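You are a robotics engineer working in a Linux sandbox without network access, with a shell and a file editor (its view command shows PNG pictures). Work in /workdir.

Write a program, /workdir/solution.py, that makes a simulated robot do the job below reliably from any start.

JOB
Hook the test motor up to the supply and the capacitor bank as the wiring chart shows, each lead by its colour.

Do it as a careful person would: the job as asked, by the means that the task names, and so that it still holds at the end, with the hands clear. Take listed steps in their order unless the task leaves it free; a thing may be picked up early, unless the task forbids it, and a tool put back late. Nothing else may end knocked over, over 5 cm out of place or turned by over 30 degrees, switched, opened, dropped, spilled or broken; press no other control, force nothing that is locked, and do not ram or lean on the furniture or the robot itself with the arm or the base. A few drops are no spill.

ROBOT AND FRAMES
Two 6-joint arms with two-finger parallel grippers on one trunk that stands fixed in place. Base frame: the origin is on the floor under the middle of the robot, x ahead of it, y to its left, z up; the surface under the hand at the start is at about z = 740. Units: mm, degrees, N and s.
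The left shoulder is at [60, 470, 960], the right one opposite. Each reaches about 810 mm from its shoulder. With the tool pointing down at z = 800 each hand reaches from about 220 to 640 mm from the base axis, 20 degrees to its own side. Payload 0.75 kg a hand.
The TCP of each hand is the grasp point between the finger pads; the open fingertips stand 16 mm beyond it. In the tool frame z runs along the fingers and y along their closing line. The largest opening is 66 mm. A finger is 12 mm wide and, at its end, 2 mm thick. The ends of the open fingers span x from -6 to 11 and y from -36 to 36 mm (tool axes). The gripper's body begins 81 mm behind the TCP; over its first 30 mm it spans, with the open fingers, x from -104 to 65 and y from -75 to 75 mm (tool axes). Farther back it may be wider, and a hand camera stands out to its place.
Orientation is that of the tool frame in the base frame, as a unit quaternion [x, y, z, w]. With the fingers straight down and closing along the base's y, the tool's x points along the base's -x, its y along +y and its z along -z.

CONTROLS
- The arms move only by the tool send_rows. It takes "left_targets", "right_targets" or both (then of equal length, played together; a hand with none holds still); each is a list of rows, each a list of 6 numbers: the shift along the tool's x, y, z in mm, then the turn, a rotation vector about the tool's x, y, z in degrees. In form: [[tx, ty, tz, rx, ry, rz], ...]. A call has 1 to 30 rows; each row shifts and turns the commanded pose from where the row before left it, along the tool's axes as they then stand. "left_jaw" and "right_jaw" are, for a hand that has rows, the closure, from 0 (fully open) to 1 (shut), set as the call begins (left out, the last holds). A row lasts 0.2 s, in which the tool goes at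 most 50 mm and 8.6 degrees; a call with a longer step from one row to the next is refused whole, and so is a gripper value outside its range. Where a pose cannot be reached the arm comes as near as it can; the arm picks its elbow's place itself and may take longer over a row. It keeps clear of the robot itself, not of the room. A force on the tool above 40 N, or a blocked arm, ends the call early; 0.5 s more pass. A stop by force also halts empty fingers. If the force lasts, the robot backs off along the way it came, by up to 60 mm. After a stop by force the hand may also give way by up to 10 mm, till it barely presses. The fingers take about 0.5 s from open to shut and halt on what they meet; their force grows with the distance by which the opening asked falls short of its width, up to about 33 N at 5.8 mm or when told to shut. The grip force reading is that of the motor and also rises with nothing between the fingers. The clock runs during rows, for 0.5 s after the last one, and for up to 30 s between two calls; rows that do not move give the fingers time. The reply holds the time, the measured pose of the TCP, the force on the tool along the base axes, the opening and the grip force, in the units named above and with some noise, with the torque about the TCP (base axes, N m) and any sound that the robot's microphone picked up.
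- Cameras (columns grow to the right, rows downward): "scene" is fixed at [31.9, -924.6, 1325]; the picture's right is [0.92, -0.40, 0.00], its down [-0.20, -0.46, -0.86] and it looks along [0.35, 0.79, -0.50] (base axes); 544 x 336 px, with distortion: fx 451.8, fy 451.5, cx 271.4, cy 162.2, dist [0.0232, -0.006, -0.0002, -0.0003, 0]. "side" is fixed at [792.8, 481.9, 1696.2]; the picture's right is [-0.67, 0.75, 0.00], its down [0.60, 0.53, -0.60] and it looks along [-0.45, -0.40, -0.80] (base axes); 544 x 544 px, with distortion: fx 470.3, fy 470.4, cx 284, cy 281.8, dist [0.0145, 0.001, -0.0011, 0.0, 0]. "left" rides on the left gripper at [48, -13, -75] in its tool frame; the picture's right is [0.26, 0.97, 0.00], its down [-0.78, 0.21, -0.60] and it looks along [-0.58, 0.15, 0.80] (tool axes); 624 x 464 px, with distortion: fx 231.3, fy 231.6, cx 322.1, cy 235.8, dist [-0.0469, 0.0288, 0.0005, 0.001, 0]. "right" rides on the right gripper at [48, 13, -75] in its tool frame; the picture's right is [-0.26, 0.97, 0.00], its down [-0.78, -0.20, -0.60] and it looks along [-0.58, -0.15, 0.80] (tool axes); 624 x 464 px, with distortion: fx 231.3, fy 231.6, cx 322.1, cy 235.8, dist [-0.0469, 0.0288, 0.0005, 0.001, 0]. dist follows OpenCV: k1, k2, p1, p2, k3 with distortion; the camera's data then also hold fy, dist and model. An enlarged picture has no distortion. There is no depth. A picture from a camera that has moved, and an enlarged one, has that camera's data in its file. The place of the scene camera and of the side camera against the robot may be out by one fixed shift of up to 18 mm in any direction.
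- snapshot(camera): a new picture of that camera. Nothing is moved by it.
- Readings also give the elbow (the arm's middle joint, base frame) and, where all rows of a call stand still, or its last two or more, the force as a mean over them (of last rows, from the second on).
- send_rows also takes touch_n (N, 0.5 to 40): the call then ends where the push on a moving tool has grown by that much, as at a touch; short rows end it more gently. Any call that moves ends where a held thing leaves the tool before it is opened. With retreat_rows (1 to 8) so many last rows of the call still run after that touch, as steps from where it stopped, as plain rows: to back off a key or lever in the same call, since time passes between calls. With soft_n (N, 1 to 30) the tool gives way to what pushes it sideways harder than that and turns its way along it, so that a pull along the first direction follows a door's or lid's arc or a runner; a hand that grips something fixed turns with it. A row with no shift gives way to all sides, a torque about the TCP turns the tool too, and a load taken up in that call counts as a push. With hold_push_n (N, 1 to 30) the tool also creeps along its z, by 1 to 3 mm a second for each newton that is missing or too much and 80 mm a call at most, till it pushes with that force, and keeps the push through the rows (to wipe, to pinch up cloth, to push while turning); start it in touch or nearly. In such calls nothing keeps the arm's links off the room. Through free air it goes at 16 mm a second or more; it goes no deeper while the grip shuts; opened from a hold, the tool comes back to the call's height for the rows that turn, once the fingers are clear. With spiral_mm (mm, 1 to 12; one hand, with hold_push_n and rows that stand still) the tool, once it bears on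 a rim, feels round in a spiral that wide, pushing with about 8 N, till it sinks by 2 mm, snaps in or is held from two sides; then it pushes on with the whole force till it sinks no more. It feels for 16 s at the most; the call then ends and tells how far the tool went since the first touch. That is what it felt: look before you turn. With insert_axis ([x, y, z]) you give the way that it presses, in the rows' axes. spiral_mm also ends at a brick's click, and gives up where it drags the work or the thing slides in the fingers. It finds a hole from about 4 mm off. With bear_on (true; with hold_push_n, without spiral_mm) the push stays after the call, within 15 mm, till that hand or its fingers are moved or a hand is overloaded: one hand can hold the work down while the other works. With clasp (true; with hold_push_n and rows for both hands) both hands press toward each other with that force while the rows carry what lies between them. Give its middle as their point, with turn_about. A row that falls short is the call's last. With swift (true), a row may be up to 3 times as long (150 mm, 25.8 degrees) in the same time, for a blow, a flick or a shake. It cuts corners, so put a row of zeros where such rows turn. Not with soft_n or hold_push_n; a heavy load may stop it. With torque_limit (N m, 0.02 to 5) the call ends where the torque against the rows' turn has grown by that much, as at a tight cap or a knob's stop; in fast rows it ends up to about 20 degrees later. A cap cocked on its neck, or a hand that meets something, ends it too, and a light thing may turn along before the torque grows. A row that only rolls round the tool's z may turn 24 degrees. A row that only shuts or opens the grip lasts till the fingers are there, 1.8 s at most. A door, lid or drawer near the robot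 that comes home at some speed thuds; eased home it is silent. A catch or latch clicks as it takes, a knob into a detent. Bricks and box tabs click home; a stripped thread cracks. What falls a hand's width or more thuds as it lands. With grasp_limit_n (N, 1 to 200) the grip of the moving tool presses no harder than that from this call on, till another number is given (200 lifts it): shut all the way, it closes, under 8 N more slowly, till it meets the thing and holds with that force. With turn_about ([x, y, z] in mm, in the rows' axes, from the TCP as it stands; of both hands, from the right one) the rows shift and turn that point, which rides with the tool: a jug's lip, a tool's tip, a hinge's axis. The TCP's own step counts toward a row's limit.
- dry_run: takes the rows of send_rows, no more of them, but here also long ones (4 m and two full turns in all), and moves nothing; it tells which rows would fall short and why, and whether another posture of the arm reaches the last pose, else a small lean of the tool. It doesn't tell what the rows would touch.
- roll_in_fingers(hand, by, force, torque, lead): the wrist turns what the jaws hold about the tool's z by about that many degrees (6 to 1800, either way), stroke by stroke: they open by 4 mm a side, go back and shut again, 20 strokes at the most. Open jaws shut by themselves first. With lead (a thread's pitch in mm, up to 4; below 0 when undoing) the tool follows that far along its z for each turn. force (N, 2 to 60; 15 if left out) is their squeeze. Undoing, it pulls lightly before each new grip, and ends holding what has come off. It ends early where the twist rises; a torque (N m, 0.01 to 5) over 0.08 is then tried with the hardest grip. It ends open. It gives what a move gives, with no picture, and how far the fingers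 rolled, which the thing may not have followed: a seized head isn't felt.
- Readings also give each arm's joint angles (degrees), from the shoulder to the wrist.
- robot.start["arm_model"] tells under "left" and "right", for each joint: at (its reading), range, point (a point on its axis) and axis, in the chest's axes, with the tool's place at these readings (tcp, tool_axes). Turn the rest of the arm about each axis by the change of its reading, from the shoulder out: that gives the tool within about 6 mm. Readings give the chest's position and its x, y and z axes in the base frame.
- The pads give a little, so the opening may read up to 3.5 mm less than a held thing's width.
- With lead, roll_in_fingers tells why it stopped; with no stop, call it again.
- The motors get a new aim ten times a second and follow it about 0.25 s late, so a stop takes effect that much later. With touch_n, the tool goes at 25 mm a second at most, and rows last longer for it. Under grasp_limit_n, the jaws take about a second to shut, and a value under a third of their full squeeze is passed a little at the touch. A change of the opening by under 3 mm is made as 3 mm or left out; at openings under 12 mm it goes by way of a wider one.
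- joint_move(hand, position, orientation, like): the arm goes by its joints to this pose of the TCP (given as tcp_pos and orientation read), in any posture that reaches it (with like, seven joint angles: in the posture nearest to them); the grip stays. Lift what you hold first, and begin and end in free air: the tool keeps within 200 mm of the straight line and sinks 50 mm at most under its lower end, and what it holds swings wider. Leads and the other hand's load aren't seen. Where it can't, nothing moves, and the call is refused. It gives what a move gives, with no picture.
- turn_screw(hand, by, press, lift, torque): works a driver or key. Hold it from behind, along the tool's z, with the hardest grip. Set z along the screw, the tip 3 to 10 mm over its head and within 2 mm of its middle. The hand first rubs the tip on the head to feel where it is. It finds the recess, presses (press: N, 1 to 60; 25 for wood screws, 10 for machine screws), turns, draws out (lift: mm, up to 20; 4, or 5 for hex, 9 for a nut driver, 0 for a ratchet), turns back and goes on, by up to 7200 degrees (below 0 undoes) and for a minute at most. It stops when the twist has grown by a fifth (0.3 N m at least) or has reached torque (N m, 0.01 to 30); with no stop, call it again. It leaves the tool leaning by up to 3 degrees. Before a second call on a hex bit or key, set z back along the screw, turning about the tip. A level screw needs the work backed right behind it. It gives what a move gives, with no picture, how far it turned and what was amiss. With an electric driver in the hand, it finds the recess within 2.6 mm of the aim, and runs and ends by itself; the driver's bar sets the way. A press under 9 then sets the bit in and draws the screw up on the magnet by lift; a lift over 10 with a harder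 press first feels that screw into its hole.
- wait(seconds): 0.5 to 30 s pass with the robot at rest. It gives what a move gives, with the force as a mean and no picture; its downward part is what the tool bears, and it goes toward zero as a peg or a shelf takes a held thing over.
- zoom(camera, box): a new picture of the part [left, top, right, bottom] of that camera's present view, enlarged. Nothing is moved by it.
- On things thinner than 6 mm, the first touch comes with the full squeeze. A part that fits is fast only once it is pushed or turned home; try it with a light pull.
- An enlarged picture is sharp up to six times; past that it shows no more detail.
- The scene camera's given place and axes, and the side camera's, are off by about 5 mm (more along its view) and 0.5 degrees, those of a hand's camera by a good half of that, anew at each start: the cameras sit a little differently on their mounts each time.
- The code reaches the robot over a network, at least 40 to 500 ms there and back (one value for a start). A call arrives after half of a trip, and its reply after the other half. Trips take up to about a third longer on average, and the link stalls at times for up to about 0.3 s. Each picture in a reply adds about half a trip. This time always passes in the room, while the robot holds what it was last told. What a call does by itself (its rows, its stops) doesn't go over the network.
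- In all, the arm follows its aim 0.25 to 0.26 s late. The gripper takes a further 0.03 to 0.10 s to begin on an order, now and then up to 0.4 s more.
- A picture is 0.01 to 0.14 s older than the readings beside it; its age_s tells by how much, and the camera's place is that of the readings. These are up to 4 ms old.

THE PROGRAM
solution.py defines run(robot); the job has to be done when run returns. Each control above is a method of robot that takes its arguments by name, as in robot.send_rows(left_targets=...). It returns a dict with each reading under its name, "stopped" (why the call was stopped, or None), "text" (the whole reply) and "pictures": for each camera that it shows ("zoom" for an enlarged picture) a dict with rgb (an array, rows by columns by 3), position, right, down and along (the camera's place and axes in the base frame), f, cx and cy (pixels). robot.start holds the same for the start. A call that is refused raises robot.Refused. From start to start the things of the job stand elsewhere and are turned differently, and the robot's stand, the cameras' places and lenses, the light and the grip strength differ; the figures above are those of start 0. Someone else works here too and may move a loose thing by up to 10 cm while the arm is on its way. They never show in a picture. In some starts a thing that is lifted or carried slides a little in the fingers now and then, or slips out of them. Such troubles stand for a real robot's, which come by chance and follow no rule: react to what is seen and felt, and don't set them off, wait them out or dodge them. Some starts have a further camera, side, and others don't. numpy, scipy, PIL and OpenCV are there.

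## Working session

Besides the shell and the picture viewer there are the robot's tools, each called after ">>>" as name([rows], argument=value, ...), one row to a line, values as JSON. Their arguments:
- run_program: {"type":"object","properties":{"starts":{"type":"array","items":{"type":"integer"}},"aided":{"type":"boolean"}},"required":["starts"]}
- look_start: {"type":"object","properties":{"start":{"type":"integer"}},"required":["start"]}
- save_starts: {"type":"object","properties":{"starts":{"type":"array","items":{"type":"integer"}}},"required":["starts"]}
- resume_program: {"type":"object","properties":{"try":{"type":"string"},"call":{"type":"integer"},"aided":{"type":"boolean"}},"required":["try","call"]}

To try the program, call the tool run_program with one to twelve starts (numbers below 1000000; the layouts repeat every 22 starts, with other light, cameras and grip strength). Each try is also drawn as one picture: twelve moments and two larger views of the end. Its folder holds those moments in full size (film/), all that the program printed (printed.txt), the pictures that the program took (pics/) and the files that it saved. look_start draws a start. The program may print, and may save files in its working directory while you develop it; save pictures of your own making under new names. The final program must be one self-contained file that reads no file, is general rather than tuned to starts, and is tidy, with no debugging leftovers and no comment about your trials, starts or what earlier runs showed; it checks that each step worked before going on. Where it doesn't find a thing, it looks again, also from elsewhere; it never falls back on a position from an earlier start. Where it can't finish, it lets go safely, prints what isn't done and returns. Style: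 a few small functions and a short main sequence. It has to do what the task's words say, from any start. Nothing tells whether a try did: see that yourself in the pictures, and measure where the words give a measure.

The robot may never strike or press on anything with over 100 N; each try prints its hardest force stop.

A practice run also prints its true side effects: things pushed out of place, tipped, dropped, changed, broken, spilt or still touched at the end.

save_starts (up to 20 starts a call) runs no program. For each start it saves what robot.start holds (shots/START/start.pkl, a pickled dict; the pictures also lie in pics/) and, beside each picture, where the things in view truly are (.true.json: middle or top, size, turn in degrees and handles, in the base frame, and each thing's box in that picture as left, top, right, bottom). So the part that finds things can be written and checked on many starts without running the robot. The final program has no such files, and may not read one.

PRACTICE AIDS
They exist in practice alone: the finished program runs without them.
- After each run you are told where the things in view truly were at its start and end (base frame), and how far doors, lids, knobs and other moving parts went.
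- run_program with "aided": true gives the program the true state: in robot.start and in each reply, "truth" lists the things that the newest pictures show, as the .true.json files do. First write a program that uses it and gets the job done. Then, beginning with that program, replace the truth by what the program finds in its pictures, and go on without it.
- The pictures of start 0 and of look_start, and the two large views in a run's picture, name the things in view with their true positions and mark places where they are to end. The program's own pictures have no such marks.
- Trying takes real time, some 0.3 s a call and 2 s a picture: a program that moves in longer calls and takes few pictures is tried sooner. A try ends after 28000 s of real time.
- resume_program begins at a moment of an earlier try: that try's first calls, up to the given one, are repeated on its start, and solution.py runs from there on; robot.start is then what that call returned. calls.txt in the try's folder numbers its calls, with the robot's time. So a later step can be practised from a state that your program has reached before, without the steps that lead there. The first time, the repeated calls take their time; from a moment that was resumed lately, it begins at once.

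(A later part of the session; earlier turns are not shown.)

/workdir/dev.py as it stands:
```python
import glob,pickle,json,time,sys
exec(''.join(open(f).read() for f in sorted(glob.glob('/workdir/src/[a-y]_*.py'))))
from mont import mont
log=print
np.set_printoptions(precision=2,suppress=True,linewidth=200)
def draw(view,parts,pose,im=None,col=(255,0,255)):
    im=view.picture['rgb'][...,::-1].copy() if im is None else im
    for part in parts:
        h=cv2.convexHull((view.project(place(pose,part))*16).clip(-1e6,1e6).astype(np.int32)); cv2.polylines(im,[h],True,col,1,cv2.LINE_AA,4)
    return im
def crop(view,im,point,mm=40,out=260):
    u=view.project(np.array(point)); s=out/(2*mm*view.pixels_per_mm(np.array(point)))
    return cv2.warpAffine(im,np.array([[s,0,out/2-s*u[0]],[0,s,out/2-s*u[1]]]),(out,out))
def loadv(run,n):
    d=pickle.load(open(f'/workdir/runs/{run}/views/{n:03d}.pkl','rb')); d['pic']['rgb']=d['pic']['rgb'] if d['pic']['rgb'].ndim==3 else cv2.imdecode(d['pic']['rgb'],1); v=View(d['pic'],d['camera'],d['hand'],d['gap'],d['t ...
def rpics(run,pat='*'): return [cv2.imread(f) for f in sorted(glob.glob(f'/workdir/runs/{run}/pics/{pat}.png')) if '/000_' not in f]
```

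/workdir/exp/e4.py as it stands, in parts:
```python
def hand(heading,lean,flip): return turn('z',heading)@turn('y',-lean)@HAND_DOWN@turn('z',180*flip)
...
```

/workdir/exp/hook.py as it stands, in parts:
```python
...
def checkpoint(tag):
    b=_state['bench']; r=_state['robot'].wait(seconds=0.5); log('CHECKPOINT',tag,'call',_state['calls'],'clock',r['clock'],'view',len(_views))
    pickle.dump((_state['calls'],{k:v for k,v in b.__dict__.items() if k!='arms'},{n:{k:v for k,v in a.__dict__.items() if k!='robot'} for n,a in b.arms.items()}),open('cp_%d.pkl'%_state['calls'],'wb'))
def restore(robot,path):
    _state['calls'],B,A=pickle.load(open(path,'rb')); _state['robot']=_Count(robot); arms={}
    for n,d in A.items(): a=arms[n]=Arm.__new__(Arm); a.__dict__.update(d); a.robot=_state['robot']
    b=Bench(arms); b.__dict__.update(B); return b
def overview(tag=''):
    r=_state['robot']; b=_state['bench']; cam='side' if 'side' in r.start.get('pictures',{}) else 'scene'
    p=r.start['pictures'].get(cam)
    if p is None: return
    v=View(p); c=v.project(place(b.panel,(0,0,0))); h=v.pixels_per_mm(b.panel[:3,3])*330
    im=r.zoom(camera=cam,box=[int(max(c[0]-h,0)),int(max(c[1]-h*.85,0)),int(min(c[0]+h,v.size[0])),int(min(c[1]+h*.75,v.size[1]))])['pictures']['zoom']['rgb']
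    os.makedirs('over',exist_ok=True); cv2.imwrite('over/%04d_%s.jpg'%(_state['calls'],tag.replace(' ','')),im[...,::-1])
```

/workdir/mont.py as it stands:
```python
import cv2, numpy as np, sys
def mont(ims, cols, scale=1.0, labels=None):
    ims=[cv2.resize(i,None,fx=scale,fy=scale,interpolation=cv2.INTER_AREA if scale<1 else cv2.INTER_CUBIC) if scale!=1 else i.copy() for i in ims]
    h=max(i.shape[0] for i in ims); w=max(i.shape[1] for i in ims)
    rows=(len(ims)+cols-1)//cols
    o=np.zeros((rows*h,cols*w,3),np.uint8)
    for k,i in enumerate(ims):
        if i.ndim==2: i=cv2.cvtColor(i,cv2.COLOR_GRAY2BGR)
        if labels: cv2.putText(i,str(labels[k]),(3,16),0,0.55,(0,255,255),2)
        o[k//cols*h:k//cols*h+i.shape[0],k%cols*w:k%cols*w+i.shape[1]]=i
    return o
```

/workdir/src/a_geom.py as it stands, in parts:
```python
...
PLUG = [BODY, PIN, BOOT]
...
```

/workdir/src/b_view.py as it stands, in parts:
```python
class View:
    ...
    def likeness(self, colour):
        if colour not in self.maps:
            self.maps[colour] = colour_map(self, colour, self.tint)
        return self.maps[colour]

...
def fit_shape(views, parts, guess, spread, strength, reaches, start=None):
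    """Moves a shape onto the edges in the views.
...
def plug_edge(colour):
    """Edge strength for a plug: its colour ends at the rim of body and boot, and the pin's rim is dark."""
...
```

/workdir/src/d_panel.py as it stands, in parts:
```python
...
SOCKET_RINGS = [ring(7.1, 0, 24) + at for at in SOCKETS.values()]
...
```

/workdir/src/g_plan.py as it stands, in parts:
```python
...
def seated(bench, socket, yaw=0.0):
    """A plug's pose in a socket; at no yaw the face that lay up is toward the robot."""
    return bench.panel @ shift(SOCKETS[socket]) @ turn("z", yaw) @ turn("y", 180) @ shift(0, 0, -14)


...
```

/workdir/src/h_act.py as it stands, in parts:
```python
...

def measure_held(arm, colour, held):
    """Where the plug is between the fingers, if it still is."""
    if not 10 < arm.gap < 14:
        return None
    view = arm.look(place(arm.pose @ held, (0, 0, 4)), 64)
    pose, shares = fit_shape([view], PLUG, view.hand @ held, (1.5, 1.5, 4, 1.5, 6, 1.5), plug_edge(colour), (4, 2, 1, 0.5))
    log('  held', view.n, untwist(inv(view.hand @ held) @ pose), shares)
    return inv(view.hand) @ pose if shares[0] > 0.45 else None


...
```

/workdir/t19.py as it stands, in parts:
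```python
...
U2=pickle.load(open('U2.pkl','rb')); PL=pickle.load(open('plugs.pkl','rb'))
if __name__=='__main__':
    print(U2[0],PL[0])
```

>>> run_program(starts=[0,2,5,20])

```text
start 0: the program ran to its end; ended at 686 s after 440 calls; force stops 0; side effects: none; picture: runs/015_start0/film.png
truly, at the start (base frame, mm): red test lead middle [278.0, 359.0, 745.0]; red test plug middle [412.0, 359.0, 747.0], turned -103.0 degrees; red test plug middle [404.0, 315.0, 746.0], turned -98.0 degrees; blue test lead middle [292.0, 400.0, 744.0]; blue test plug middle [382.0, 487.0, 746.0], turned -65.0 degrees; blue test plug middle [423.0, 453.0, 746.0], turned -62.0 degrees; green test lead middle [340.0, 244.0, 743.0]; green test plug middle [472.0, 218.0, 746.0], turned -111.0 degrees; green test plug middle [456.0, 176.0, 746.0], turned -111.0 degrees; white test lead middle [422.0, -354.0, 744.0]; white test plug middle [546.0, -297.0, 746.0], turned -74.0 degrees; white test plug middle [551.0, -339.0, 746.0], turned -80.0 degrees; black test lead middle [455.0, -414.0, 744.0]; black test plug middle [586.0, -439.0, 746.0], turned -110.0 degrees; black test plug middle [572.0, -482.0, 746.0], turned -111.0 degrees; yellow test lead middle [341.0, -353.0, 745.0]
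truly, at the end (base frame, mm): red test lead middle [415.0, 76.0, 826.0]; red test plug middle [351.0, -8.0, 795.0], turned 178.0 degrees; red test plug middle [351.0, 115.0, 803.0], turned 88.0 degrees; blue test lead middle [396.0, 56.0, 844.0]; blue test plug middle [351.0, -50.0, 795.0], turned -3.0 degrees; blue test plug middle [351.0, 73.0, 803.0], turned -1.0 degrees; green test lead middle [302.0, 169.0, 791.0]; green test plug middle [311.0, 73.0, 803.0], turned 58.0 degrees; green test plug middle [452.0, 160.0, 746.0], turned 95.0 degrees; white test lead middle [429.0, -360.0, 744.0]; white test plug middle [546.0, -297.0, 746.0], turned -74.0 degrees; white test plug middle [559.0, -333.0, 746.0], turned -69.0 degrees; black test lead middle [414.0, -365.0, 762.0]; black test plug middle [540.0, -410.0, 746.0], turned -118.0 degrees; black test plug middle [513.0, -446.0, 746.0], turned -127.0 degrees; yellow test lead middle [345.0, -276.0, 789.0]

start 2: the program ran to its end; ended at 551 s after 386 calls; force stops 2, the hardest at 52 N; side effects: none; picture: runs/015_start2/film.png
truly, at the start (base frame, mm): red test lead middle [476.0, 506.0, 743.0]; red test plug middle [598.0, 476.0, 746.0], turned -113.0 degrees; red test plug middle [580.0, 434.0, 746.0], turned -113.0 degrees; blue test lead middle [274.0, 463.0, 743.0]; blue test plug middle [369.0, 557.0, 746.0], turned -55.0 degrees; blue test plug middle [395.0, 520.0, 746.0], turned -55.0 degrees; green test lead middle [476.0, 280.0, 743.0]; green test plug middle [593.0, 260.0, 746.0], turned -88.0 degrees; green test plug middle [595.0, 215.0, 746.0], turned -88.0 degrees; white test lead middle [271.0, -308.0, 744.0]; white test plug middle [366.0, -226.0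, 746.0], turned -69.0 degrees; white test plug middle [407.0, -266.0, 746.0], turned -63.0 degrees; black test lead middle [312.0, -368.0, 743.0]; black test plug middle [440.0, -409.0, 746.0], turned -116.0 degrees; black test plug middle [419.0, -448.0, 746.0], turned -116.0 degrees; yellow test lead middle [449.0, -298.0, 743.0]
truly, at the end (base frame, mm): red test lead middle [465.0, 193.0, 856.0]; red test plug middle [401.0, 92.0, 795.0], turned 179.0 degrees; red test plug middle [401.0, 215.0, 804.0], turned 98.0 degrees; blue test lead middle [472.0, 133.0, 855.0]; blue test plug middle [401.0, 50.0, 795.0], turned 177.0 degrees; blue test plug middle [401.0, 173.0, 803.0], turned 86.0 degrees; green test lead middle [476.0, 280.0, 743.0]; green test plug middle [593.0, 260.0, 746.0], turned -88.0 degrees; green test plug middle [595.0, 215.0, 746.0], turned -88.0 degrees; white test lead middle [271.0, -308.0, 744.0]; white test plug middle [366.0, -226.0, 746.0], turned -69.0 degrees; white test plug middle [407.0, -266.0, 746.0], turned -63.0 degrees; black test lead middle [312.0, -368.0, 743.0]; black test plug middle [440.0, -409.0, 746.0], turned -116.0 degrees; black test plug middle [419.0, -448.0, 746.0], turned -116.0 degrees; yellow test lead middle [435.0, -203.0, 771.0]

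start 5: the program ran to its end; ended at 689 s after 505 calls; force stops 0; side effects: none; picture: runs/015_start5/film.png
truly, at the start (base frame, mm): red test lead middle [510.0, 320.0, 743.0]; red test plug middle [638.0, 281.0, 746.0], turned -117.0 degrees; red test plug middle [618.0, 241.0, 746.0], turned -117.0 degrees; blue test lead middle [395.0, 437.0, 743.0]; blue test plug middle [529.0, 433.0, 746.0], turned -101.0 degrees; blue test plug middle [520.0, 389.0, 746.0], turned -101.0 degrees; green test lead middle [406.0, 213.0, 743.0]; green test plug middle [522.0, 273.0, 746.0], turned -65.0 degrees; green test plug middle [541.0, 233.0, 746.0], turned -65.0 degrees; white test lead middle [495.0, -182.0, 769.0]; white test plug middle [611.0, -225.0, 746.0], turned -116.0 degrees; white test plug middle [591.0, -265.0, 746.0], turned -116.0 degrees; black test lead middle [440.0, -512.0, 743.0]; black test plug middle [574.0, -500.0, 746.0], turned -95.0 degrees; black test plug middle [570.0, -545.0, 746.0], turned -95.0 degrees; yellow test lead middle [428.0, -394.0, 743.0]
truly, at the end (base frame, mm): red test lead middle [388.0, 128.0, 809.0]; red test plug middle [451.0, 157.0, 803.0], turned 87.0 degrees; red test plug middle [454.0, 26.0, 757.0], turned -18.0 degrees; blue test lead middle [512.0, 194.0, 750.0]; blue test plug middle [528.0, 101.0, 748.0], turned 139.0 degrees; blue test plug middle [534.0, 68.0, 746.0], turned 162.0 degrees; green test lead middle [406.0, 213.0, 743.0]; green test plug middle [522.0, 274.0, 746.0], turned -67.0 degrees; green test plug middle [541.0, 233.0, 746.0], turned -65.0 degrees; white test lead middle [495.0, -182.0, 769.0]; white test plug middle [611.0, -225.0, 746.0], turned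 -116.0 degrees; white test plug middle [591.0, -265.0, 746.0], turned -116.0 degrees; black test lead middle [440.0, -512.0, 743.0]; black test plug middle [574.0, -500.0, 746.0], turned -95.0 degrees; black test plug middle [570.0, -545.0, 746.0], turned -95.0 degrees; yellow test lead middle [428.0, -394.0, 743.0]

start 20: the program ran to its end; ended at 803 s after 471 calls; force stops 0; side effects: none; picture: runs/015_start20/film.png
truly, at the start (base frame, mm): red test lead middle [555.0, 345.0, 743.0]; red test plug middle [688.0, 335.0, 746.0], turned -104.0 degrees; red test plug middle [677.0, 291.0, 746.0], turned -104.0 degrees; blue test lead middle [457.0, 471.0, 743.0]; blue test plug middle [584.0, 515.0, 746.0], turned -81.0 degrees; blue test plug middle [591.0, 470.0, 746.0], turned -81.0 degrees; green test lead middle [505.0, 267.0, 743.0]; green test plug middle [631.0, 219.0, 746.0], turned -120.0 degrees; green test plug middle [608.0, 181.0, 746.0], turned -120.0 degrees; white test lead middle [476.0, -266.0, 743.0]; white test plug middle [593.0, -200.0, 746.0], turned -70.0 degrees; white test plug middle [608.0, -242.0, 746.0], turned -70.0 degrees; black test lead middle [467.0, -427.0, 743.0]; black test plug middle [596.0, -464.0, 746.0], turned -116.0 degrees; black test plug middle [576.0, -504.0, 746.0], turned -117.0 degrees; yellow test lead middle [392.0, -337.0, 744.0]
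truly, at the end (base frame, mm): red test lead middle [494.0, 262.0, 786.0]; red test plug middle [451.0, 165.0, 803.0], turned 88.0 degrees; red test plug middle [669.0, 276.0, 746.0], turned 93.0 degrees; blue test lead middle [520.0, 79.0, 877.0]; blue test plug middle [451.0, 0.0, 795.0], turned -178.0 degrees; blue test plug middle [451.0, 123.0, 803.0], turned 89.0 degrees; green test lead middle [467.0, 218.0, 815.0]; green test plug middle [411.0, 123.0, 803.0], turned 87.0 degrees; green test plug middle [603.0, 166.0, 746.0], turned 91.0 degrees; white test lead middle [476.0, -266.0, 743.0]; white test plug middle [593.0, -200.0, 746.0], turned -70.0 degrees; white test plug middle [608.0, -242.0, 746.0], turned -70.0 degrees; black test lead middle [468.0, -423.0, 743.0]; black test plug middle [594.0, -462.0, 746.0], turned -123.0 degrees; black test plug middle [576.0, -504.0, 746.0], turned -117.0 degrees; yellow test lead middle [407.0, -253.0, 770.0]
```

```bash
cd /workdir
sed -n 1,62p runs/015_start0/log.txt | cut -c1-170
```

```text
[346.8 -48.1 788.8   0.    0.   -0.3] [-0.1  0.1 -0.2 -1.4  3.2 -0.7  1.8 -0.8 -0.2 -0.3  0.   0. ] [-0.9 -0.3 -0.4  3.4  2.  -1.3 -1.2 -2.5 -1.1 -0.5  0.1  0. ]
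CHECKPOINT red 230 V call 49 clock 90.7 view 19
 plugs [(array([ 50., 414., -44.]), -13), (array([ 42., 370., -44.]), -8)]
 plan -9.12 left (35, 8, 0, 0) [ 35.7  24.1 141.2  54.8 -27.5 159.9]
  hover 22 [ 0.3  1.5 -0.3 -0.3 -1.2 -1.9]
  hover 23 [ 0.6  1.9 -0.7 -0.1 -1.3 -0.9]
  down [0.5 0.2 1.6 0.1 0.1 0.5] -1.04 [-0.9  0.3  4. ]
  gap 11.9
  held 24 [-0.5 -0.2 -1.5 -0.8  0.5 -0.1] [0.9 0.6 0.7]
  carry [ 35.9  14.3 144.9  54.9 -27.6 159.3] [ 72.3  31.2 116.4  97.4 -54.9 -38.7] 0
  held 25 [ 0.7 -0.1 -0.5  0.5 -4.9 -0.9] [1.  0.1 0.7]
  aim 26 [-2.1  0.5 -0.8] [0.6 0.  0.4] 5 1.0
  held 27 [ 0.2 -0.   0.   0.9  5.4 -0.3] [1.  0.6 0.8]
  aim 28 [-1.9  0.5 -0.6] [ 0.7 -0.1  0.4] 7 1.0
  over [-0.1 -2.7 10.   0.2 -0.2  0.3] [ 0.5 -0.6 -4.4]
  enter -1 [ 1.7  1.  -0.4 -0.2  0.4  0.2] [ 0.4 -1.4  1.1]
  enter 1 [-0.7  0.3  0.3  0.  -0.1 -0.3] [-1.4  3.9  2.2]
  enter 3 [-1.3  0.2  2.5 -0.  -0.1 -0.2] [ 0.6 -0.7  3.2]
  enter 5 [-1.   0.1  3.6 -0.2 -0.1  0.2] [ 0.8 -0.5  4.5]
  enter 6 [-1.3 -0.1  4.8  0.2 -0.1 -0.2] [-1.8  6.   7.4]
  press 10 [-1.   0.2  7.1  0.7 -0.  -0.7] [ 2.6 -5.1  4.7]  None
  press 17 [-0.9  0.1  9.8  0.1  0.  -0.3] [ 2.8 -1.7 13.7]  None
  .. heard: snap
  press 23 [-0.6 -0.1 14.3  0.1  0.4 -0.1] [ 3.5 -5.  16.8] heard: snap None
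  unload [-0.9  0.1 13.9  0.2  0.  -0.4] [-0.2 -0.3 -0.2]
 seated True
CHECKPOINT red U1 call 95 clock 161.2 view 29
 plugs [(array([ 72., 444., -44.]), 33)]
 plan -5.16 left (35, 0, 0, 0) [ 29.1  27.  132.8  95.2 -33.8 143.7]
  hover 31 None
 plugs [(array([ 69., 443., -43.]), 34)]
 plan -5.16 left (35, 0, 0, 0) [ 29.7  26.7 133.1  95.8 -34.  143.8]
  hover 34 [-0.5  1.1  1.  -3.8  2.2 -8.4]
  hover 35 [ 0.2 -0.2  0.8 -0.2 -0.5 -1.6]
  down [-0.3  1.1  1.6  0.   0.2  0.5] -1.49 [-1.8 -0.4  7.9]
  gap 11.9
  held 36 [-1.  -0.2 -0.7  0.2  0.2 -0.5] [0.9 0.6 0.7]
  carry [ 29.2  17.4 136.8  95.  -33.5 143.3] [ 76.9  46.8  84.  112.2 -61.7 -59.1] 0
  held 37 [-0.3  0.  -0.   0.7 -2.1 -0.3] [0.9 0.3 0.7]
  aim 38 [-0.1  1.  -0.2] [ 0.8 -0.   0.6] 6 1.0
  held 39 [ 0.   0.   0.1  0.1  2.6 -0.4] [0.9 0.6 0.7]
  aim 40 [ 0.   0.6 -0.3] [ 0.8 -0.1  0.5] 8 1.0
  over [-0.3 -0.3 11.  -0.2 -0.1 -0. ] [ 0.2 -1.1 -4.4]
  enter -1 [0.8 0.6 0.3 0.1 0.1 0.2] [-0.3 -2.3  1.8]
  enter 1 [-0.6 -1.4 -2.4  0.4  0.  -0.1] [-1.4  5.8  1.5]
  enter 3 [-1.3  0.2  1.8 -0.  -0.2 -0. ] [ 0.3 -0.3  2.7]
  enter 5 [-1.9  0.1  3.5  0.1 -0.3 -0.1] [ 0.8 -1.   4. ]
  enter 6 [-1.8  0.   5.1  0.2 -0.2  0.1] [ 2.1 -2.3  5. ]
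  press 10 [-1.7 -0.1  8.1  0.1  0.   0.1] [1.  1.4 6.7]  None
  .. heard: snap
  press 17 [-1.5  0.3 14.6  0.1  0.1 -0.1] [ 3.8 -5.7 12.9] heard: snap None
  unload [-2.1  0.2 14.1 -0.  -0.2  0.2] [-0.4 -0.   0.2]
 seated True
CHECKPOINT blue N call 145 clock 234.7 view 41
 plugs [(array([ 54., 370., -45.]), 107), (array([ 84., 366., -45.]), 93)]
 plan -5.2 left (35, 0, 0, 0) [ 36.2  45.4  89.1 153.6 -75.  145.3]
  hover 44 [ 0.7 -0.8  0.  -0.3 -0.9 -0.6]
  hover 45 [ 1.2 -0.8  0.1 -0.7 -1.3 -2.6]
  down [-0.5  1.1  0.2 -0.3  0.2 -0.1] -0.44 [ 1.9 -2.8  7.1]
  gap 11.9
  held 46 [ 0.7 -0.4  0.5 -0.7 -1.8 -1.5] [1.  0.6 0.9]
  carry [ 36.5  37.4  93.7 153.  -74.4 145.4] [ 73.1  34.  107.3 104.  -53.9 -48.2] 0
```

```bash
cd /workdir && for s in 0 2 5 20; do echo == $s; grep -v -E "^  (enter|press|over|unload|down|carry|\.\.)" runs/015_start$s/log.txt | awk '/^  (held|aim|hover|gap)/{ if ($0 ~ /None/ || $1=="gap" && ($2<11||$2>13)) print; next} {print}' | sed 's/array//g' | cut -c1-150; done
```

```text
== 0
[346.8 -48.1 788.8   0.    0.   -0.3] [-0.1  0.1 -0.2 -1.4  3.2 -0.7  1.8 -0.8 -0.2 -0.3  0.   0. ] [-0.9 -0.3 -0.4  3.4  2.  -1.3 -1.2 -2.5 -1.1 -0.5
CHECKPOINT red 230 V call 49 clock 90.7 view 19
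 plugs [(([ 50., 414., -44.]), -13), (([ 42., 370., -44.]), -8)]
 plan -9.12 left (35, 8, 0, 0) [ 35.7  24.1 141.2  54.8 -27.5 159.9]
 seated True
CHECKPOINT red U1 call 95 clock 161.2 view 29
 plugs [(([ 72., 444., -44.]), 33)]
 plan -5.16 left (35, 0, 0, 0) [ 29.1  27.  132.8  95.2 -33.8 143.7]
  hover 31 None
 plugs [(([ 69., 443., -43.]), 34)]
 plan -5.16 left (35, 0, 0, 0) [ 29.7  26.7 133.1  95.8 -34.  143.8]
 seated True
CHECKPOINT blue N call 145 clock 234.7 view 41
 plugs [(([ 54., 370., -45.]), 107), (([ 84., 366., -45.]), 93)]
 plan -5.2 left (35, 0, 0, 0) [ 36.2  45.4  89.1 153.6 -75.  145.3]
 seated True
CHECKPOINT blue U2 call 189 clock 303.1 view 51
 plugs [(([ 65., 370., -45.]), 105)]
 plan -5.42 left (35, 0, 0, 0) [ 35.1  45.3  89.2 158.7 -77.9 152. ]
 seated True
CHECKPOINT black COM call 254 clock 401.3 view 64
 plugs [(([ 221., -432.,  -47.]), -22), (([ 235., -387.,  -46.]), -21)]
 plan -5.15 right (35, 0, 0, 0) [ 11.9  38.7 105.6 103.9 -20.4  99.9]
  hover 68 None
 plugs [(([ 234., -386.,  -42.]), -21), (([ 219., -430.,  -43.]), -21)]
 plan -5.15 right (35, 0, 0, 0) [ 12.1  38.1 105.8 105.  -20.8  99.2]
  hover 73 None
CHECKPOINT green EARTH call 279 clock 445.7 view 74
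 plugs [(([114., 274., -45.]), -20), (([ 98., 232., -45.]), -20)]
 plan -19.85 left (28, 8, 0, 0) [ 36.5  32.3 114.5 124.7 -16.3  78.2]
 seated True
CHECKPOINT green PE call 362 clock 567.0 view 93
 plugs [(([ 92., 213., -47.]), -22)]
 no plan
CHECKPOINT yellow 20 uF call 366 clock 575.7 view 95
 plugs [(([ 117., -292.,  -39.]), 18), (([ 107., -249.,  -40.]), 14)]
 plan -19.21 right (35, 0, 12, 0) [ 11.6  27.2 131.5 126.5  16.6  50.5]
 seated True
CHECKPOINT yellow Z2 call 434 clock 673.5 view 114
 plugs [(([ 122., -222.,  -39.]), 9)]
 no plan
== 2
[412.1  37.8 789.9   0.    0.   -1.2] [ 0.4 -0.1 -0.7  2.5 -4.1  1.8  1.2 -1.9 -3.3 -0.4  0.  -0. ] [-2.2 -0.7  0.5  0.1  1.8 -2.1  2.4 -0.9  0.2 -0.1
CHECKPOINT red 230 V call 49 clock 84.7 view 19
 plugs [(([174., 389., -41.]), -24), (([192., 431., -41.]), -24)]
 plan -7.51 left (35, 0, 0, 0) [ -1.   38.7 103.3  63.8  19.4  91.8]
 seated True
CHECKPOINT red U1 call 95 clock 149.3 view 29
 plugs [(([194., 428., -41.]), 38)]
 plan -5.19 left (35, 0, 0, 0) [ 10.   44.2  91.2 123.7 -27.8  89.8]
 seated True
CHECKPOINT blue N call 162 clock 238.8 view 42
 plugs [(([-12., 468., -43.]), 34), (([-39., 505., -44.]), 34)]
 plan -5.12 left (35, 0, 0, 0) [  7.6  23.7 142.5  59.7 -21.9 155.4]
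 seated True
CHECKPOINT blue U2 call 205 clock 298.8 view 52
 plugs [(([-29., 472., -42.]), 103)]
 plan -5.43 left (35, 0, 0, 0) [ 12.2  33.4 116.1 138.6 -51.1 143.5]
 seated True
CHECKPOINT black COM call 250 clock 364.2 view 62
 plugs [(([  26., -457.,  -45.]), -28), (([   4., -497.,  -45.]), -29)]
 plan -5.12 right (35, 0, 0, 0) [ 25.   26.8 134.8  79.7 -28.8 149. ]
  hover 71 None
 plugs [(([  32., -455.,  -45.]), -28), (([   5., -493.,  -43.]), -27)]
 plan -5.12 right (35, 0, 0, 0) [ 24.8  27.3 133.6  80.2 -28.4 147.6]
  hover 82 None
CHECKPOINT green EARTH call 290 clock 414.9 view 83
 plugs [(([188., 211., -43.]), 1), (([189., 165., -43.]), 0)]
 plan -39.29 left (35, 0, -12, 0) [  24.2   44.1   92.2  -37.4   13.8 -119.5]
  hover 88 None
 plugs [(([190., 165., -41.]), 1), (([189., 209., -43.]), 1)]
 plan -21.59 left (35, 0, 0, 0) [  32.5   49.6   79.6  -45.2   31.9 -114.1]
  !! stopped send_rows stopped in row 3 (left hand): the force on the tool passed its limit at 52 N (the readings are from after the stop); the comman
  gap 0.0
CHECKPOINT yellow 20 uF call 326 clock 464.7 view 95
  !! stopped send_rows stopped in row 5 (left hand): the force on the tool passed its limit at 40 N (the readings are from after the stop); the comman
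 plugs [(([ 162., -298.,  -40.]), 12), (([ 168., -341.,  -40.]), 13)]
 plan -8.24 right (28, 0, 0, 0) [ 26.6  40.7  95.3 160.8 -19.5  31.2]
 seated False
 plugs [(([ 176., -346.,  -40.]), -32)]
 plan -9.14 right (35, 8, 0, 0) [ 29.3  43.8  92.2 125.  -34.7  97.5]
  hover 119 None
== 5
[424.4 -36.  784.1   0.    0.   -2.3] [ 2.6  0.3 -0.2  3.8 -1.1 -2.1  1.1  1.1 -1.   0.  -0.3 -0.2] [  1.7  -3.1   5.1  -5.7  -5.2   7.  -27.  -17.6 -
CHECKPOINT red 230 V call 47 clock 83.9 view 18
 plugs [(([169., 249., -43.]), -29), (([189., 289., -42.]), -29)]
 plan -8.48 left (35, 0, 0, 0) [ 17.3  47.6  84.5  17.5  15.1 154.2]
 seated True
CHECKPOINT red U1 call 90 clock 145.5 view 28
 plugs [(([160., 229., -41.]), -12)]
 plan -23.38 left (35, -8, 0, 0) [ 27.5  46.9  85.5 152.1 -13.   33.8]
 seated False
 plugs []
 no plan
CHECKPOINT blue N call 238 clock 353.5 view 58
 plugs [(([ 78., 441., -45.]), -12), (([ 69., 397., -46.]), -12)]
 plan -13.27 left (35, 0, 12, 0) [ 18.3  32.3 121.6  58.9 -16.  121.3]
 seated False
 plugs [(([101., 430., -45.]), 78)]
 plan -5.14 left (35, 0, 0, 0) [ 21.3  50.3  79.2 137.9 -63.5 125.7]
 seated False
CHECKPOINT black COM call 391 clock 546.2 view 95
 plugs [(([  46., -255.,  -41.]), -107), (([  23., -340.,  -43.]), 73)]
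 plan -5.82 right (35, 0, 0, 0) [ -6.   34.5 117.5  72.2  42.7  37.3]
  hover 104 None
 plugs [(([ 152., -479.,  -43.]), -6)]
 plan -16.32 right (20, 0, -12, 0) [ -2.   40.1  96.5 153.6 -20.4  23.9]
CHECKPOINT green EARTH call 435 clock 594.6 view 121
 plugs [(([ 90., 234., -44.]), 21), (([ 70., 274., -43.]), 20)]
 plan -25.69 left (20, 0, -12, 0) [ 29.1  36.3 102.7 151.7 -19.8  77.5]
  hover 126 None
 plugs [(([ 91., 233., -43.]), 22)]
 no plan
CHECKPOINT yellow 20 uF call 461 clock 634.6 view 133
 plugs [(([ 158., -416.,  -36.]), 12)]
 plan -11.31 right (35, 8, 0, 0) [ -6.1  38.2 105.6  89.4  18.8  69.3]
  hover 151 None
 plugs [(([ 122., -276.,  -37.]), 10), (([ 131., -320.,  -37.]), 9)]
 plan -16.75 right (20, 0, -12, 0) [ 17.2  39.   97.1 152.7 -22.2  28. ]
== 20
[450.9  -2.3 787.2   0.    0.    0.1] [ 0.3  0.2 -0.1  0.  -0.2  1.4 -0.5  1.2 -2.8 -0.1 -0.1 -0.1] [ 1.1 -0.1  0.3 -3.3 -0.4  1.6  0.4  0.3  0.8 -0.2
CHECKPOINT red 230 V call 49 clock 102.5 view 19
 plugs [(([233., 336., -44.]), -14), (([222., 292., -43.]), -14)]
 plan -9.74 left (35, -8, 0, 0) [  9.8  52.5  73.8  19.4  20.5 150.8]
 plugs [(([232., 336., -44.]), -20), (([222., 292., -43.]), -14)]
 plan -5.68 left (35, 0, 0, 0) [ 10.1  52.1  74.5  17.   19.6 154.5]
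 seated True
CHECKPOINT red U1 call 149 clock 262.8 view 43
 plugs [(([213., 273., -43.]), 8)]
 no plan
CHECKPOINT blue N call 153 clock 271.1 view 45
 plugs [(([135., 469., -43.]), 12), (([130., 513., -46.]), 10)]
 plan -10.67 left (28, 0, 0, 0) [  2.8  37.8 101.8 152.2 -14.5  38.6]
 seated True
CHECKPOINT blue U2 call 204 clock 351.0 view 57
 plugs [(([105., 431., -46.]), 72)]
 plan -5.22 left (35, 0, 0, 0) [ 18.9  47.5  85.  136.8 -56.8 117.1]
 seated True
CHECKPOINT black COM call 275 clock 469.3 view 71
 plugs [(([ 138., -460.,  -44.]), -26), (([ 119., -500.,  -46.]), -26)]
 plan -5.13 right (35, 0, 0, 0) [  7.5  39.7 101.8 116.1 -20.3  93.8]
  hover 81 None
 plugs [(([ 139., -460.,  -45.]), -25), (([ 120., -501.,  -44.]), -27)]
 plan -5.13 right (35, 0, 0, 0) [  7.2  39.9 101.8 115.2 -19.4  93.5]
  hover 86 None
CHECKPOINT green EARTH call 307 clock 521.8 view 87
 plugs [(([176., 222., -45.]), -30), (([153., 183., -45.]), -31)]
 plan -12.69 left (35, 0, 0, 0) [ 21.9  49.2  80.9  16.9  15.9 155.8]
 seated True
CHECKPOINT green PE call 363 clock 625.2 view 98
 plugs [(([146., 167., -45.]), -24)]
 no plan
CHECKPOINT yellow 20 uF call 367 clock 633.0 view 100
 plugs [(([  65., -364.,  -39.]), -21), (([  46., -402.,  -40.]), -20)]
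 plan -5.12 right (35, 0, 0, 0) [ 17.4  30.3 122.6  88.1 -20.4 126.7]
 plugs [(([  64., -364.,  -41.]), -22), (([  45., -399.,  -38.]), -19)]
 plan -5.12 right (35, 0, 0, 0) [ 17.8  29.9 122.9  87.7 -20.2 126.5]
 seated False
```

```bash
cd /workdir && cat > show.py <<'EOF'
"""show.py run n n n ... : montage of saved views with the model drawn where known"""
from dev import *
def show(items,w=312,cols=5,like=False):
    ims=[]
    for r,n in items:
        v=loadv(r,n); im=v.picture['rgb'][...,::-1].copy(); L=v.d.get('loc',{}); c=L.get('colour')
        if np.mean(im)<70: im=np.uint8((im/255.)**.6*255)
        if v.d['caller']=='measure_held':
            P,sh=fit_shape([v],PLUG,v.hand@L['held'],(1.5,1.5,4,1.5,6,1.5),plug_edge(c),(4,2,1,.5)); draw(v,PLUG,P,im)
        if v.d['caller']=='aim_at': draw(v,SOCKET_RINGS,v.d['panel'],im)
        if v.d['caller']=='pick': draw(v,PLUG[:1],L['plug'],im)
        h=int(w*464/624); im=cv2.resize(im,(w,h),interpolation=cv2.INTER_AREA); cv2.putText(im,'%s:%d'%(r.split('start')[1],n),(3,14),0,.5,(0,255,255),1); ims.append(im)
        if like and c: ims.append(cv2.resize(np.uint8(v.likeness(c)*255),(w,h)))
    cv2.imwrite('v/a.png',mont(ims,cols))
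if __name__=='__main__':
    items=[]; o={}
    for a in sys.argv[1:]:
        if '=' in a: k,x=a.split('='); o[k]=int(x)
        elif '_' in a: r=a.replace('_','_start')
        else: items+=[(r,n) for n in (range(int(a.split('-')[0]),int(a.split('-')[-1])+1))]
    show(items,**o)
EOF
python3 show.py 015_0 31 68 015_2 71 88 119 015_20 81 015_5 126 like=1 cols=6 w=260
```

```text
(no output)
```

View /workdir/v/a.png

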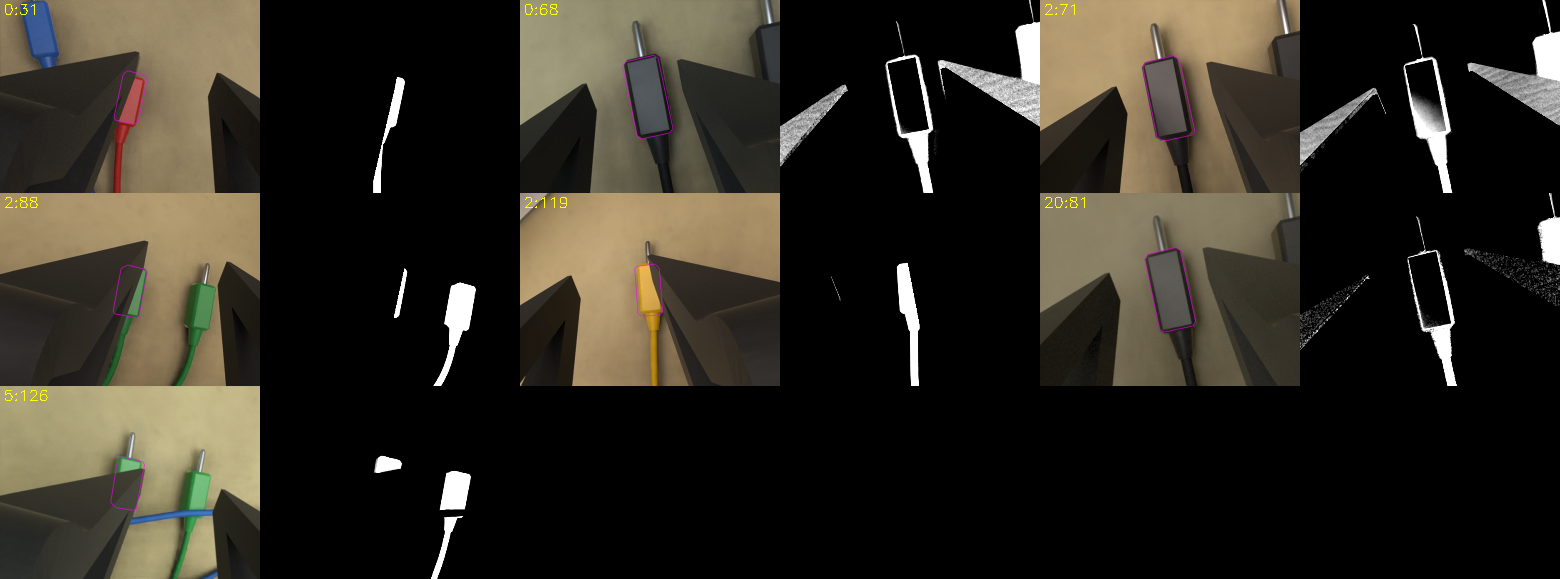

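```bash
cd /workdir && f(){ awk -v a="$2" '/^CHECKPOINT/{p=index($0,a)} p' runs/015_start$1/log.txt | cut -c1-140 | head -$3; }; f 5 "red U1" 48; f 2 "green EARTH" 14;  f 20 "red 230" 9; f 20 "yellow" 26
```

```text
CHECKPOINT red U1 call 90 clock 145.5 view 28
 plugs [(array([160., 229., -41.]), -12)]
 plan -23.38 left (35, -8, 0, 0) [ 27.5  46.9  85.5 152.1 -13.   33.8]
  hover 30 [-2.3  1.4 -2.4 -0.2  0.2 -1.3]
  hover 31 [-0.5  0.1 -3.  -0.2 -0.5 -1.2]
  down [ 0.1  1.7 -0.6 -0.1  0.   0.2] 0.57 [-4.2  2.7  1. ]
  gap 11.9
  held 32 [-2.  -0.9 -0.5  0.2 -5.1 -1.1] [1.  0.6 0.7]
  carry [ 28.   40.7  88.5 152.7 -12.7  33. ] [ 63.4  46.7  81.  109.6 -46.7 -69.5] 0
  held 33 [ 0.1 -0.  -0.3  0.5 -1.4 -1.5] [0.9 0.5 0.8]
  aim 34 [-0.2 -1.1 -0.2] [-1.1  0.5 -0.4] 5 0.0
  held 35 [ 0.   0.   0.1  0.3  2.  -1.1] [1.  0.5 0.8]
  aim 36 [-0.5 -0.5  0. ] [-1.1  0.3 -0.5] 6 0.0
  over [-0.1  1.7 11.5 -0.5 -0.3 -0.4] [-2.7  5.9  1.9]
  enter -1 [ 1.4 -1.2 -0.8  0.1  0.3  0. ] [-0.7  0.7  1.6]
  enter 1 [ 0.1 -0.3  0.3  0.1  0.1  0.3] [ 0.2 -0.8  1.8]
  enter 3 [-0.6  1.1  1.8 -0.  -0.2 -0.1] [-1.8  4.5  2. ]
  enter 5 [ 0.9 -0.6  6.9 -0.   0.2  0.1] [-2.8  5.2  1.8]
  press 10 [ 2.   2.2 15.8 -0.7  0.5  0.2] [ 1.3 -2.9  7.9]  None
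  press 17 [ 1.8  2.1 15.8 -0.6  0.3  0.1] [ 0.8 -1.5 17.6]  None
  press 23 [ 2.1  1.5 16.5 -0.5  0.2  0.3] [ 1.1 -2.1 22.3]  None
  press 27 [ 2.3  0.7 17.  -0.3  0.2  0.5] [ 1.1 -2.1 26.3]  None
  press 30 [ 2.3  0.6 17.  -0.4  0.1  0.6] [-0.8  2.6 29.7]  None
  press 32 [ 2.2  0.6 17.  -0.4  0.1  0.6] [ 0.2  0.2 33.6]  None
  press 34 [ 2.2  0.6 17.  -0.4  0.1  0.6] [-0.8  2.9 34.1]  None
  press 35 [ 2.1  0.6 16.9 -0.1  0.1  0.2] [ 2.3 -3.2 34. ]  None
  press 36 [ 2.1  0.5 16.9 -0.1  0.2  0.2] [ 1.4 -0.9 34.2]  None
  press 36.5 [ 2.   0.5 17.   0.   0.2  0. ] [-1.7  2.5 37.5]  None
  press 37 [ 2.   0.5 17.   0.   0.2  0. ] [ 0.1 -1.7 38.5]  None
  press 37 [ 2.1  0.5 17.   0.1  0.2 -0.1] [ 0.3  0.2 36.7]  None
  unload [ 1.5 -0.1 16.5  0.4  0.1 -0.2] [ 0.7 -1.5 -0.1]
  held 37 [-0.2 -0.   0.  -0.2  0.6  1.1] [0.9 0.5 0.8]
  aim 38 [-0.4 -1.2 -0. ] [-1.1  0.6 -0.4] 5 0.0
  held 39 [-0.1  0.   0.1  0.1 -0.4 -0.8] [0.9 0.5 0.8]
  aim 40 [-0.5 -0.5 -0. ] [-1.2  0.3 -0.6] 6 0.0
  over [-0.1 -0.4 10.5  0.1 -0.2  0.1] [-3.4  6.1  2.1]
  enter -1 [-0.4 -0.4 -1.3  0.1 -0.2  0. ] [-3.1  5.9  2.5]
  enter 1 [ 0.5 -1.2  0.3  0.1  0.2  0.2] [-3.6  6.7  2.3]
  enter 3 [ 0.5  1.1  5.  -0.4  0.1  0. ] [-0.4  1.2  2.1]
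  press 10 [ 2.7  5.1 12.7 -1.2  0.6 -0.3] [ 1.1 -1.4  5.5]  None
  press 17 [ 2.4  5.2 12.8 -1.4  0.3 -0. ] [-1.8 -0.4 22. ]  None
  press 23 [ 2.4  5.2 12.6 -1.1  0.1  0.2] [ 2.9 -3.5 21.9]  None
  press 27 [ 2.1  5.  12.7 -0.7 -0.2  0.3] [-1.9  1.1 28.8]  None
  press 30 [ 2.2  5.  12.7 -0.6 -0.   0.3] [ 0.9  1.7 29.7]  None
  press 32 [ 2.1  5.  12.6 -0.6 -0.   0.3] [-0.2 -1.4 32.7]  None
  press 34 [ 2.4  5.2 12.6 -0.8  0.3  0.2] [ 2.4  2.6 32. ]  None
  press 35 [ 2.3  5.  12.7 -0.4  0.4  0. ] [-4.   1.3 37.5]  None
  press 36 [ 2.2  4.9 12.5 -0.3  0.4 -0.1] [ 1.1 -2.9 35.7]  None
CHECKPOINT green EARTH call 290 clock 414.9 view 83
 plugs [(array([188., 211., -43.]), 1), (array([189., 165., -43.]), 0)]
 plan -39.29 left (35, 0, -12, 0) [  24.2   44.1   92.2  -37.4   13.8 -119.5]
  hover 88 None
 plugs [(array([190., 165., -41.]), 1), (array([189., 209., -43.]), 1)]
 plan -21.59 left (35, 0, 0, 0) [  32.5   49.6   79.6  -45.2   31.9 -114.1]
  hover 93 [ 0.  -0.8 -0.5  0.1  0.5  0. ]
  hover 94 [ 1.1 -0.9 -0.9  0.3 -0.3  1.4]
  !! stopped send_rows stopped in row 3 (left hand): the force on the tool passed its limit at 52 N (the readings are from after the stop); 
  .. stops so far: 1, the hardest at 52 N
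  .. stopped in row 3 (left hand): the force on the tool passed its limit at 52 N (the readings are from after the stop); the commanded pose
  .. stops so far: 1, the hardest at 52 N
  .. stops so far: 1, the hardest at 52 N
  down [ 15.1   2.3 -11.6  -1.    1.3  -0.4] 18.11 [ 6.4 -4.4  1.9]
CHECKPOINT red 230 V call 49 clock 102.5 view 19
 plugs [(array([233., 336., -44.]), -14), (array([222., 292., -43.]), -14)]
 plan -9.74 left (35, -8, 0, 0) [  9.8  52.5  73.8  19.4  20.5 150.8]
  hover 22 [ 0.5  2.1 -1.1 -0.2 -0.6 -2.7]
  hover 23 [ 1.8  1.9 -1.3 -0.2 -1.3 -0.9]
  down [ 0.7 -1.6  2.6 -0.1  0.8 -0. ] -1.79 [-0.1  0.1  4.7]
  gap 12.0
  held 24 [-1.1  1.4 -0.9  0.  -5.6 -0.5] [0.3 0.5 0.4]
 plugs [(array([232., 336., -44.]), -20), (array([222., 292., -43.]), -14)]
CHECKPOINT yellow 20 uF call 367 clock 633.0 view 100
 plugs [(array([  65., -364.,  -39.]), -21), (array([  46., -402.,  -40.]), -20)]
 plan -5.12 right (35, 0, 0, 0) [ 17.4  30.3 122.6  88.1 -20.4 126.7]
  hover 103 [ 1.2  1.7 -0.6 -0.9 -6.7 -5. ]
  hover 104 [-1.   1.6 -0.1 -1.  -5.4 -6.4]
  down [-0.3 -1.1  3.3  0.3  0.6 -0.4] -2.82 [-5.7 -0.8  6.2]
  gap 12.0
  held 105 [ 0.7 -2.   0.6 -0.9 -1.8  0.1] [0.3 0.8 0.3]
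 plugs [(array([  64., -364.,  -41.]), -22), (array([  45., -399.,  -38.]), -19)]
 plan -5.12 right (35, 0, 0, 0) [ 17.8  29.9 122.9  87.7 -20.2 126.5]
  hover 109 [-1.7  0.3  0.7  0.4 -0.3 -1.6]
  hover 110 [ 1.8  2.1  0.4  2.  -5.3 -7.9]
  down [-4.8 -0.7  5.8  0.2  0.3 -0.2] -7.49 [-4.  -0.   7.9]
  gap 12.0
  held 111 [ 2.  -0.7  1.5 -0.7  2.3 -0.9] [0.9 1.  0.4]
  carry [ 17.1  23.1 126.7  80.4 -19.7 132.7] [ 62.4  34.5 110.4  94.4 -49.2 -45.2] 0
  held 112 [-0.3 -0.   0.  -0.3  0.1  1.8] [0.9 0.4 0.5]
  aim 113 [-0.1 -0.4 -0.5] [-0.1  0.1 -0. ] 7 1.0
  held 114 [ 0.2  0.  -0.2  0.   0.5  0.7] [0.9 0.6 0.5]
  aim 115 [-0.3 -0.3 -0.3] [-0.1  0.1 -0.1] 8 1.0
  over [-0.8  0.7  9.1  0.  -0.  -0.1] [ 0.1 -0.1 -4.5]
  enter -1 [-0.7 -0.6  0.  -0.  -0.6  0.2] [-0.   0.5  3.7]
  enter 1 [-0.5  0.   0.  -0.3  0.2 -0. ] [ 0.4  0.3 -2.2]
  enter 3 [-0.1  0.5  0.  -0.1 -0.6  0.2] [-2.8 -5.   7.5]
  enter 5 [-2.3  1.   0.7  0.1 -0.5 -0.4] [-5.8 -6.2 14.6]
  enter 6 [-3.1  1.2  0.9  0.1 -0.5 -0.4] [-1.5 -3.5 17.8]
```

```bash
cd /workdir && python3 show.py 015_0 25 26 27 28 015_5 33 34 36 015_2 93 94 015_20 24 105 111 114 115 116 cols=5
```

```text
(no output)
```

View /workdir/v/a.png

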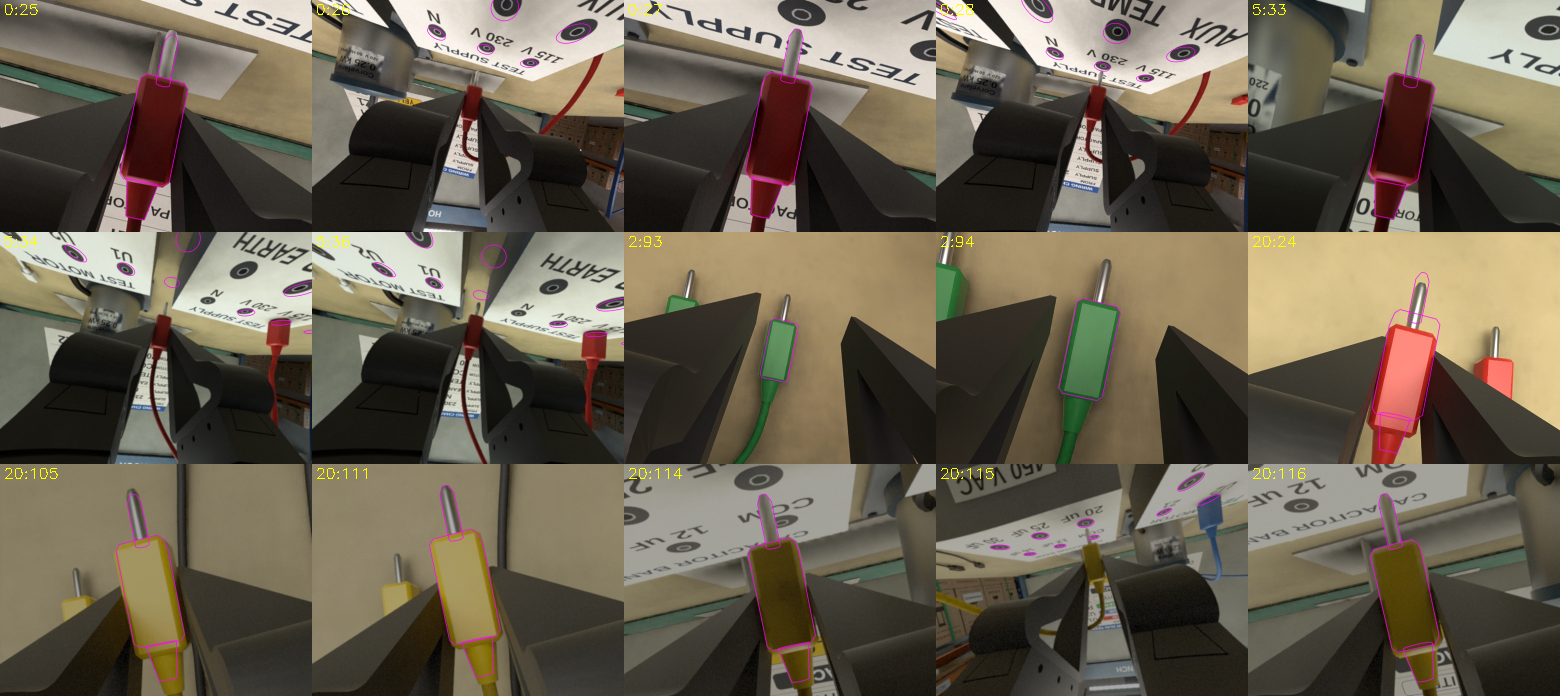

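```bash
cd /workdir && ls runs/015_start*/over; python3 - <<'EOF'
import cv2,glob
from mont import mont
F=sorted(glob.glob('runs/015_start0/over/*'))
ims=[cv2.imread(f) for f in F]; print(ims[0].shape)
cv2.imwrite('v/a.png',mont([ims[i] for i in (0,1,3,4,5,6)],3,0.9))
EOF
```

```text
runs/015_start0/over:
0094_230V.jpg
0144_U1.jpg
0188_N.jpg
0253_U2.jpg
0361_EARTH.jpg
0433_20uF.jpg
0440_end.jpg

runs/015_start2/over:
0094_230V.jpg
0161_U1.jpg
0204_N.jpg
0249_U2.jpg
0362_20uF.jpg
0386_end.jpg

runs/015_start20/over:
0148_230V.jpg
0203_N.jpg
0274_U2.jpg
0362_EARTH.jpg
0464_20uF.jpg
0471_end.jpg

runs/015_start5/over:
0089_230V.jpg
0208_U1.jpg
0313_N.jpg
0388_N.jpg
0505_end.jpg
(544, 544, 3)
```

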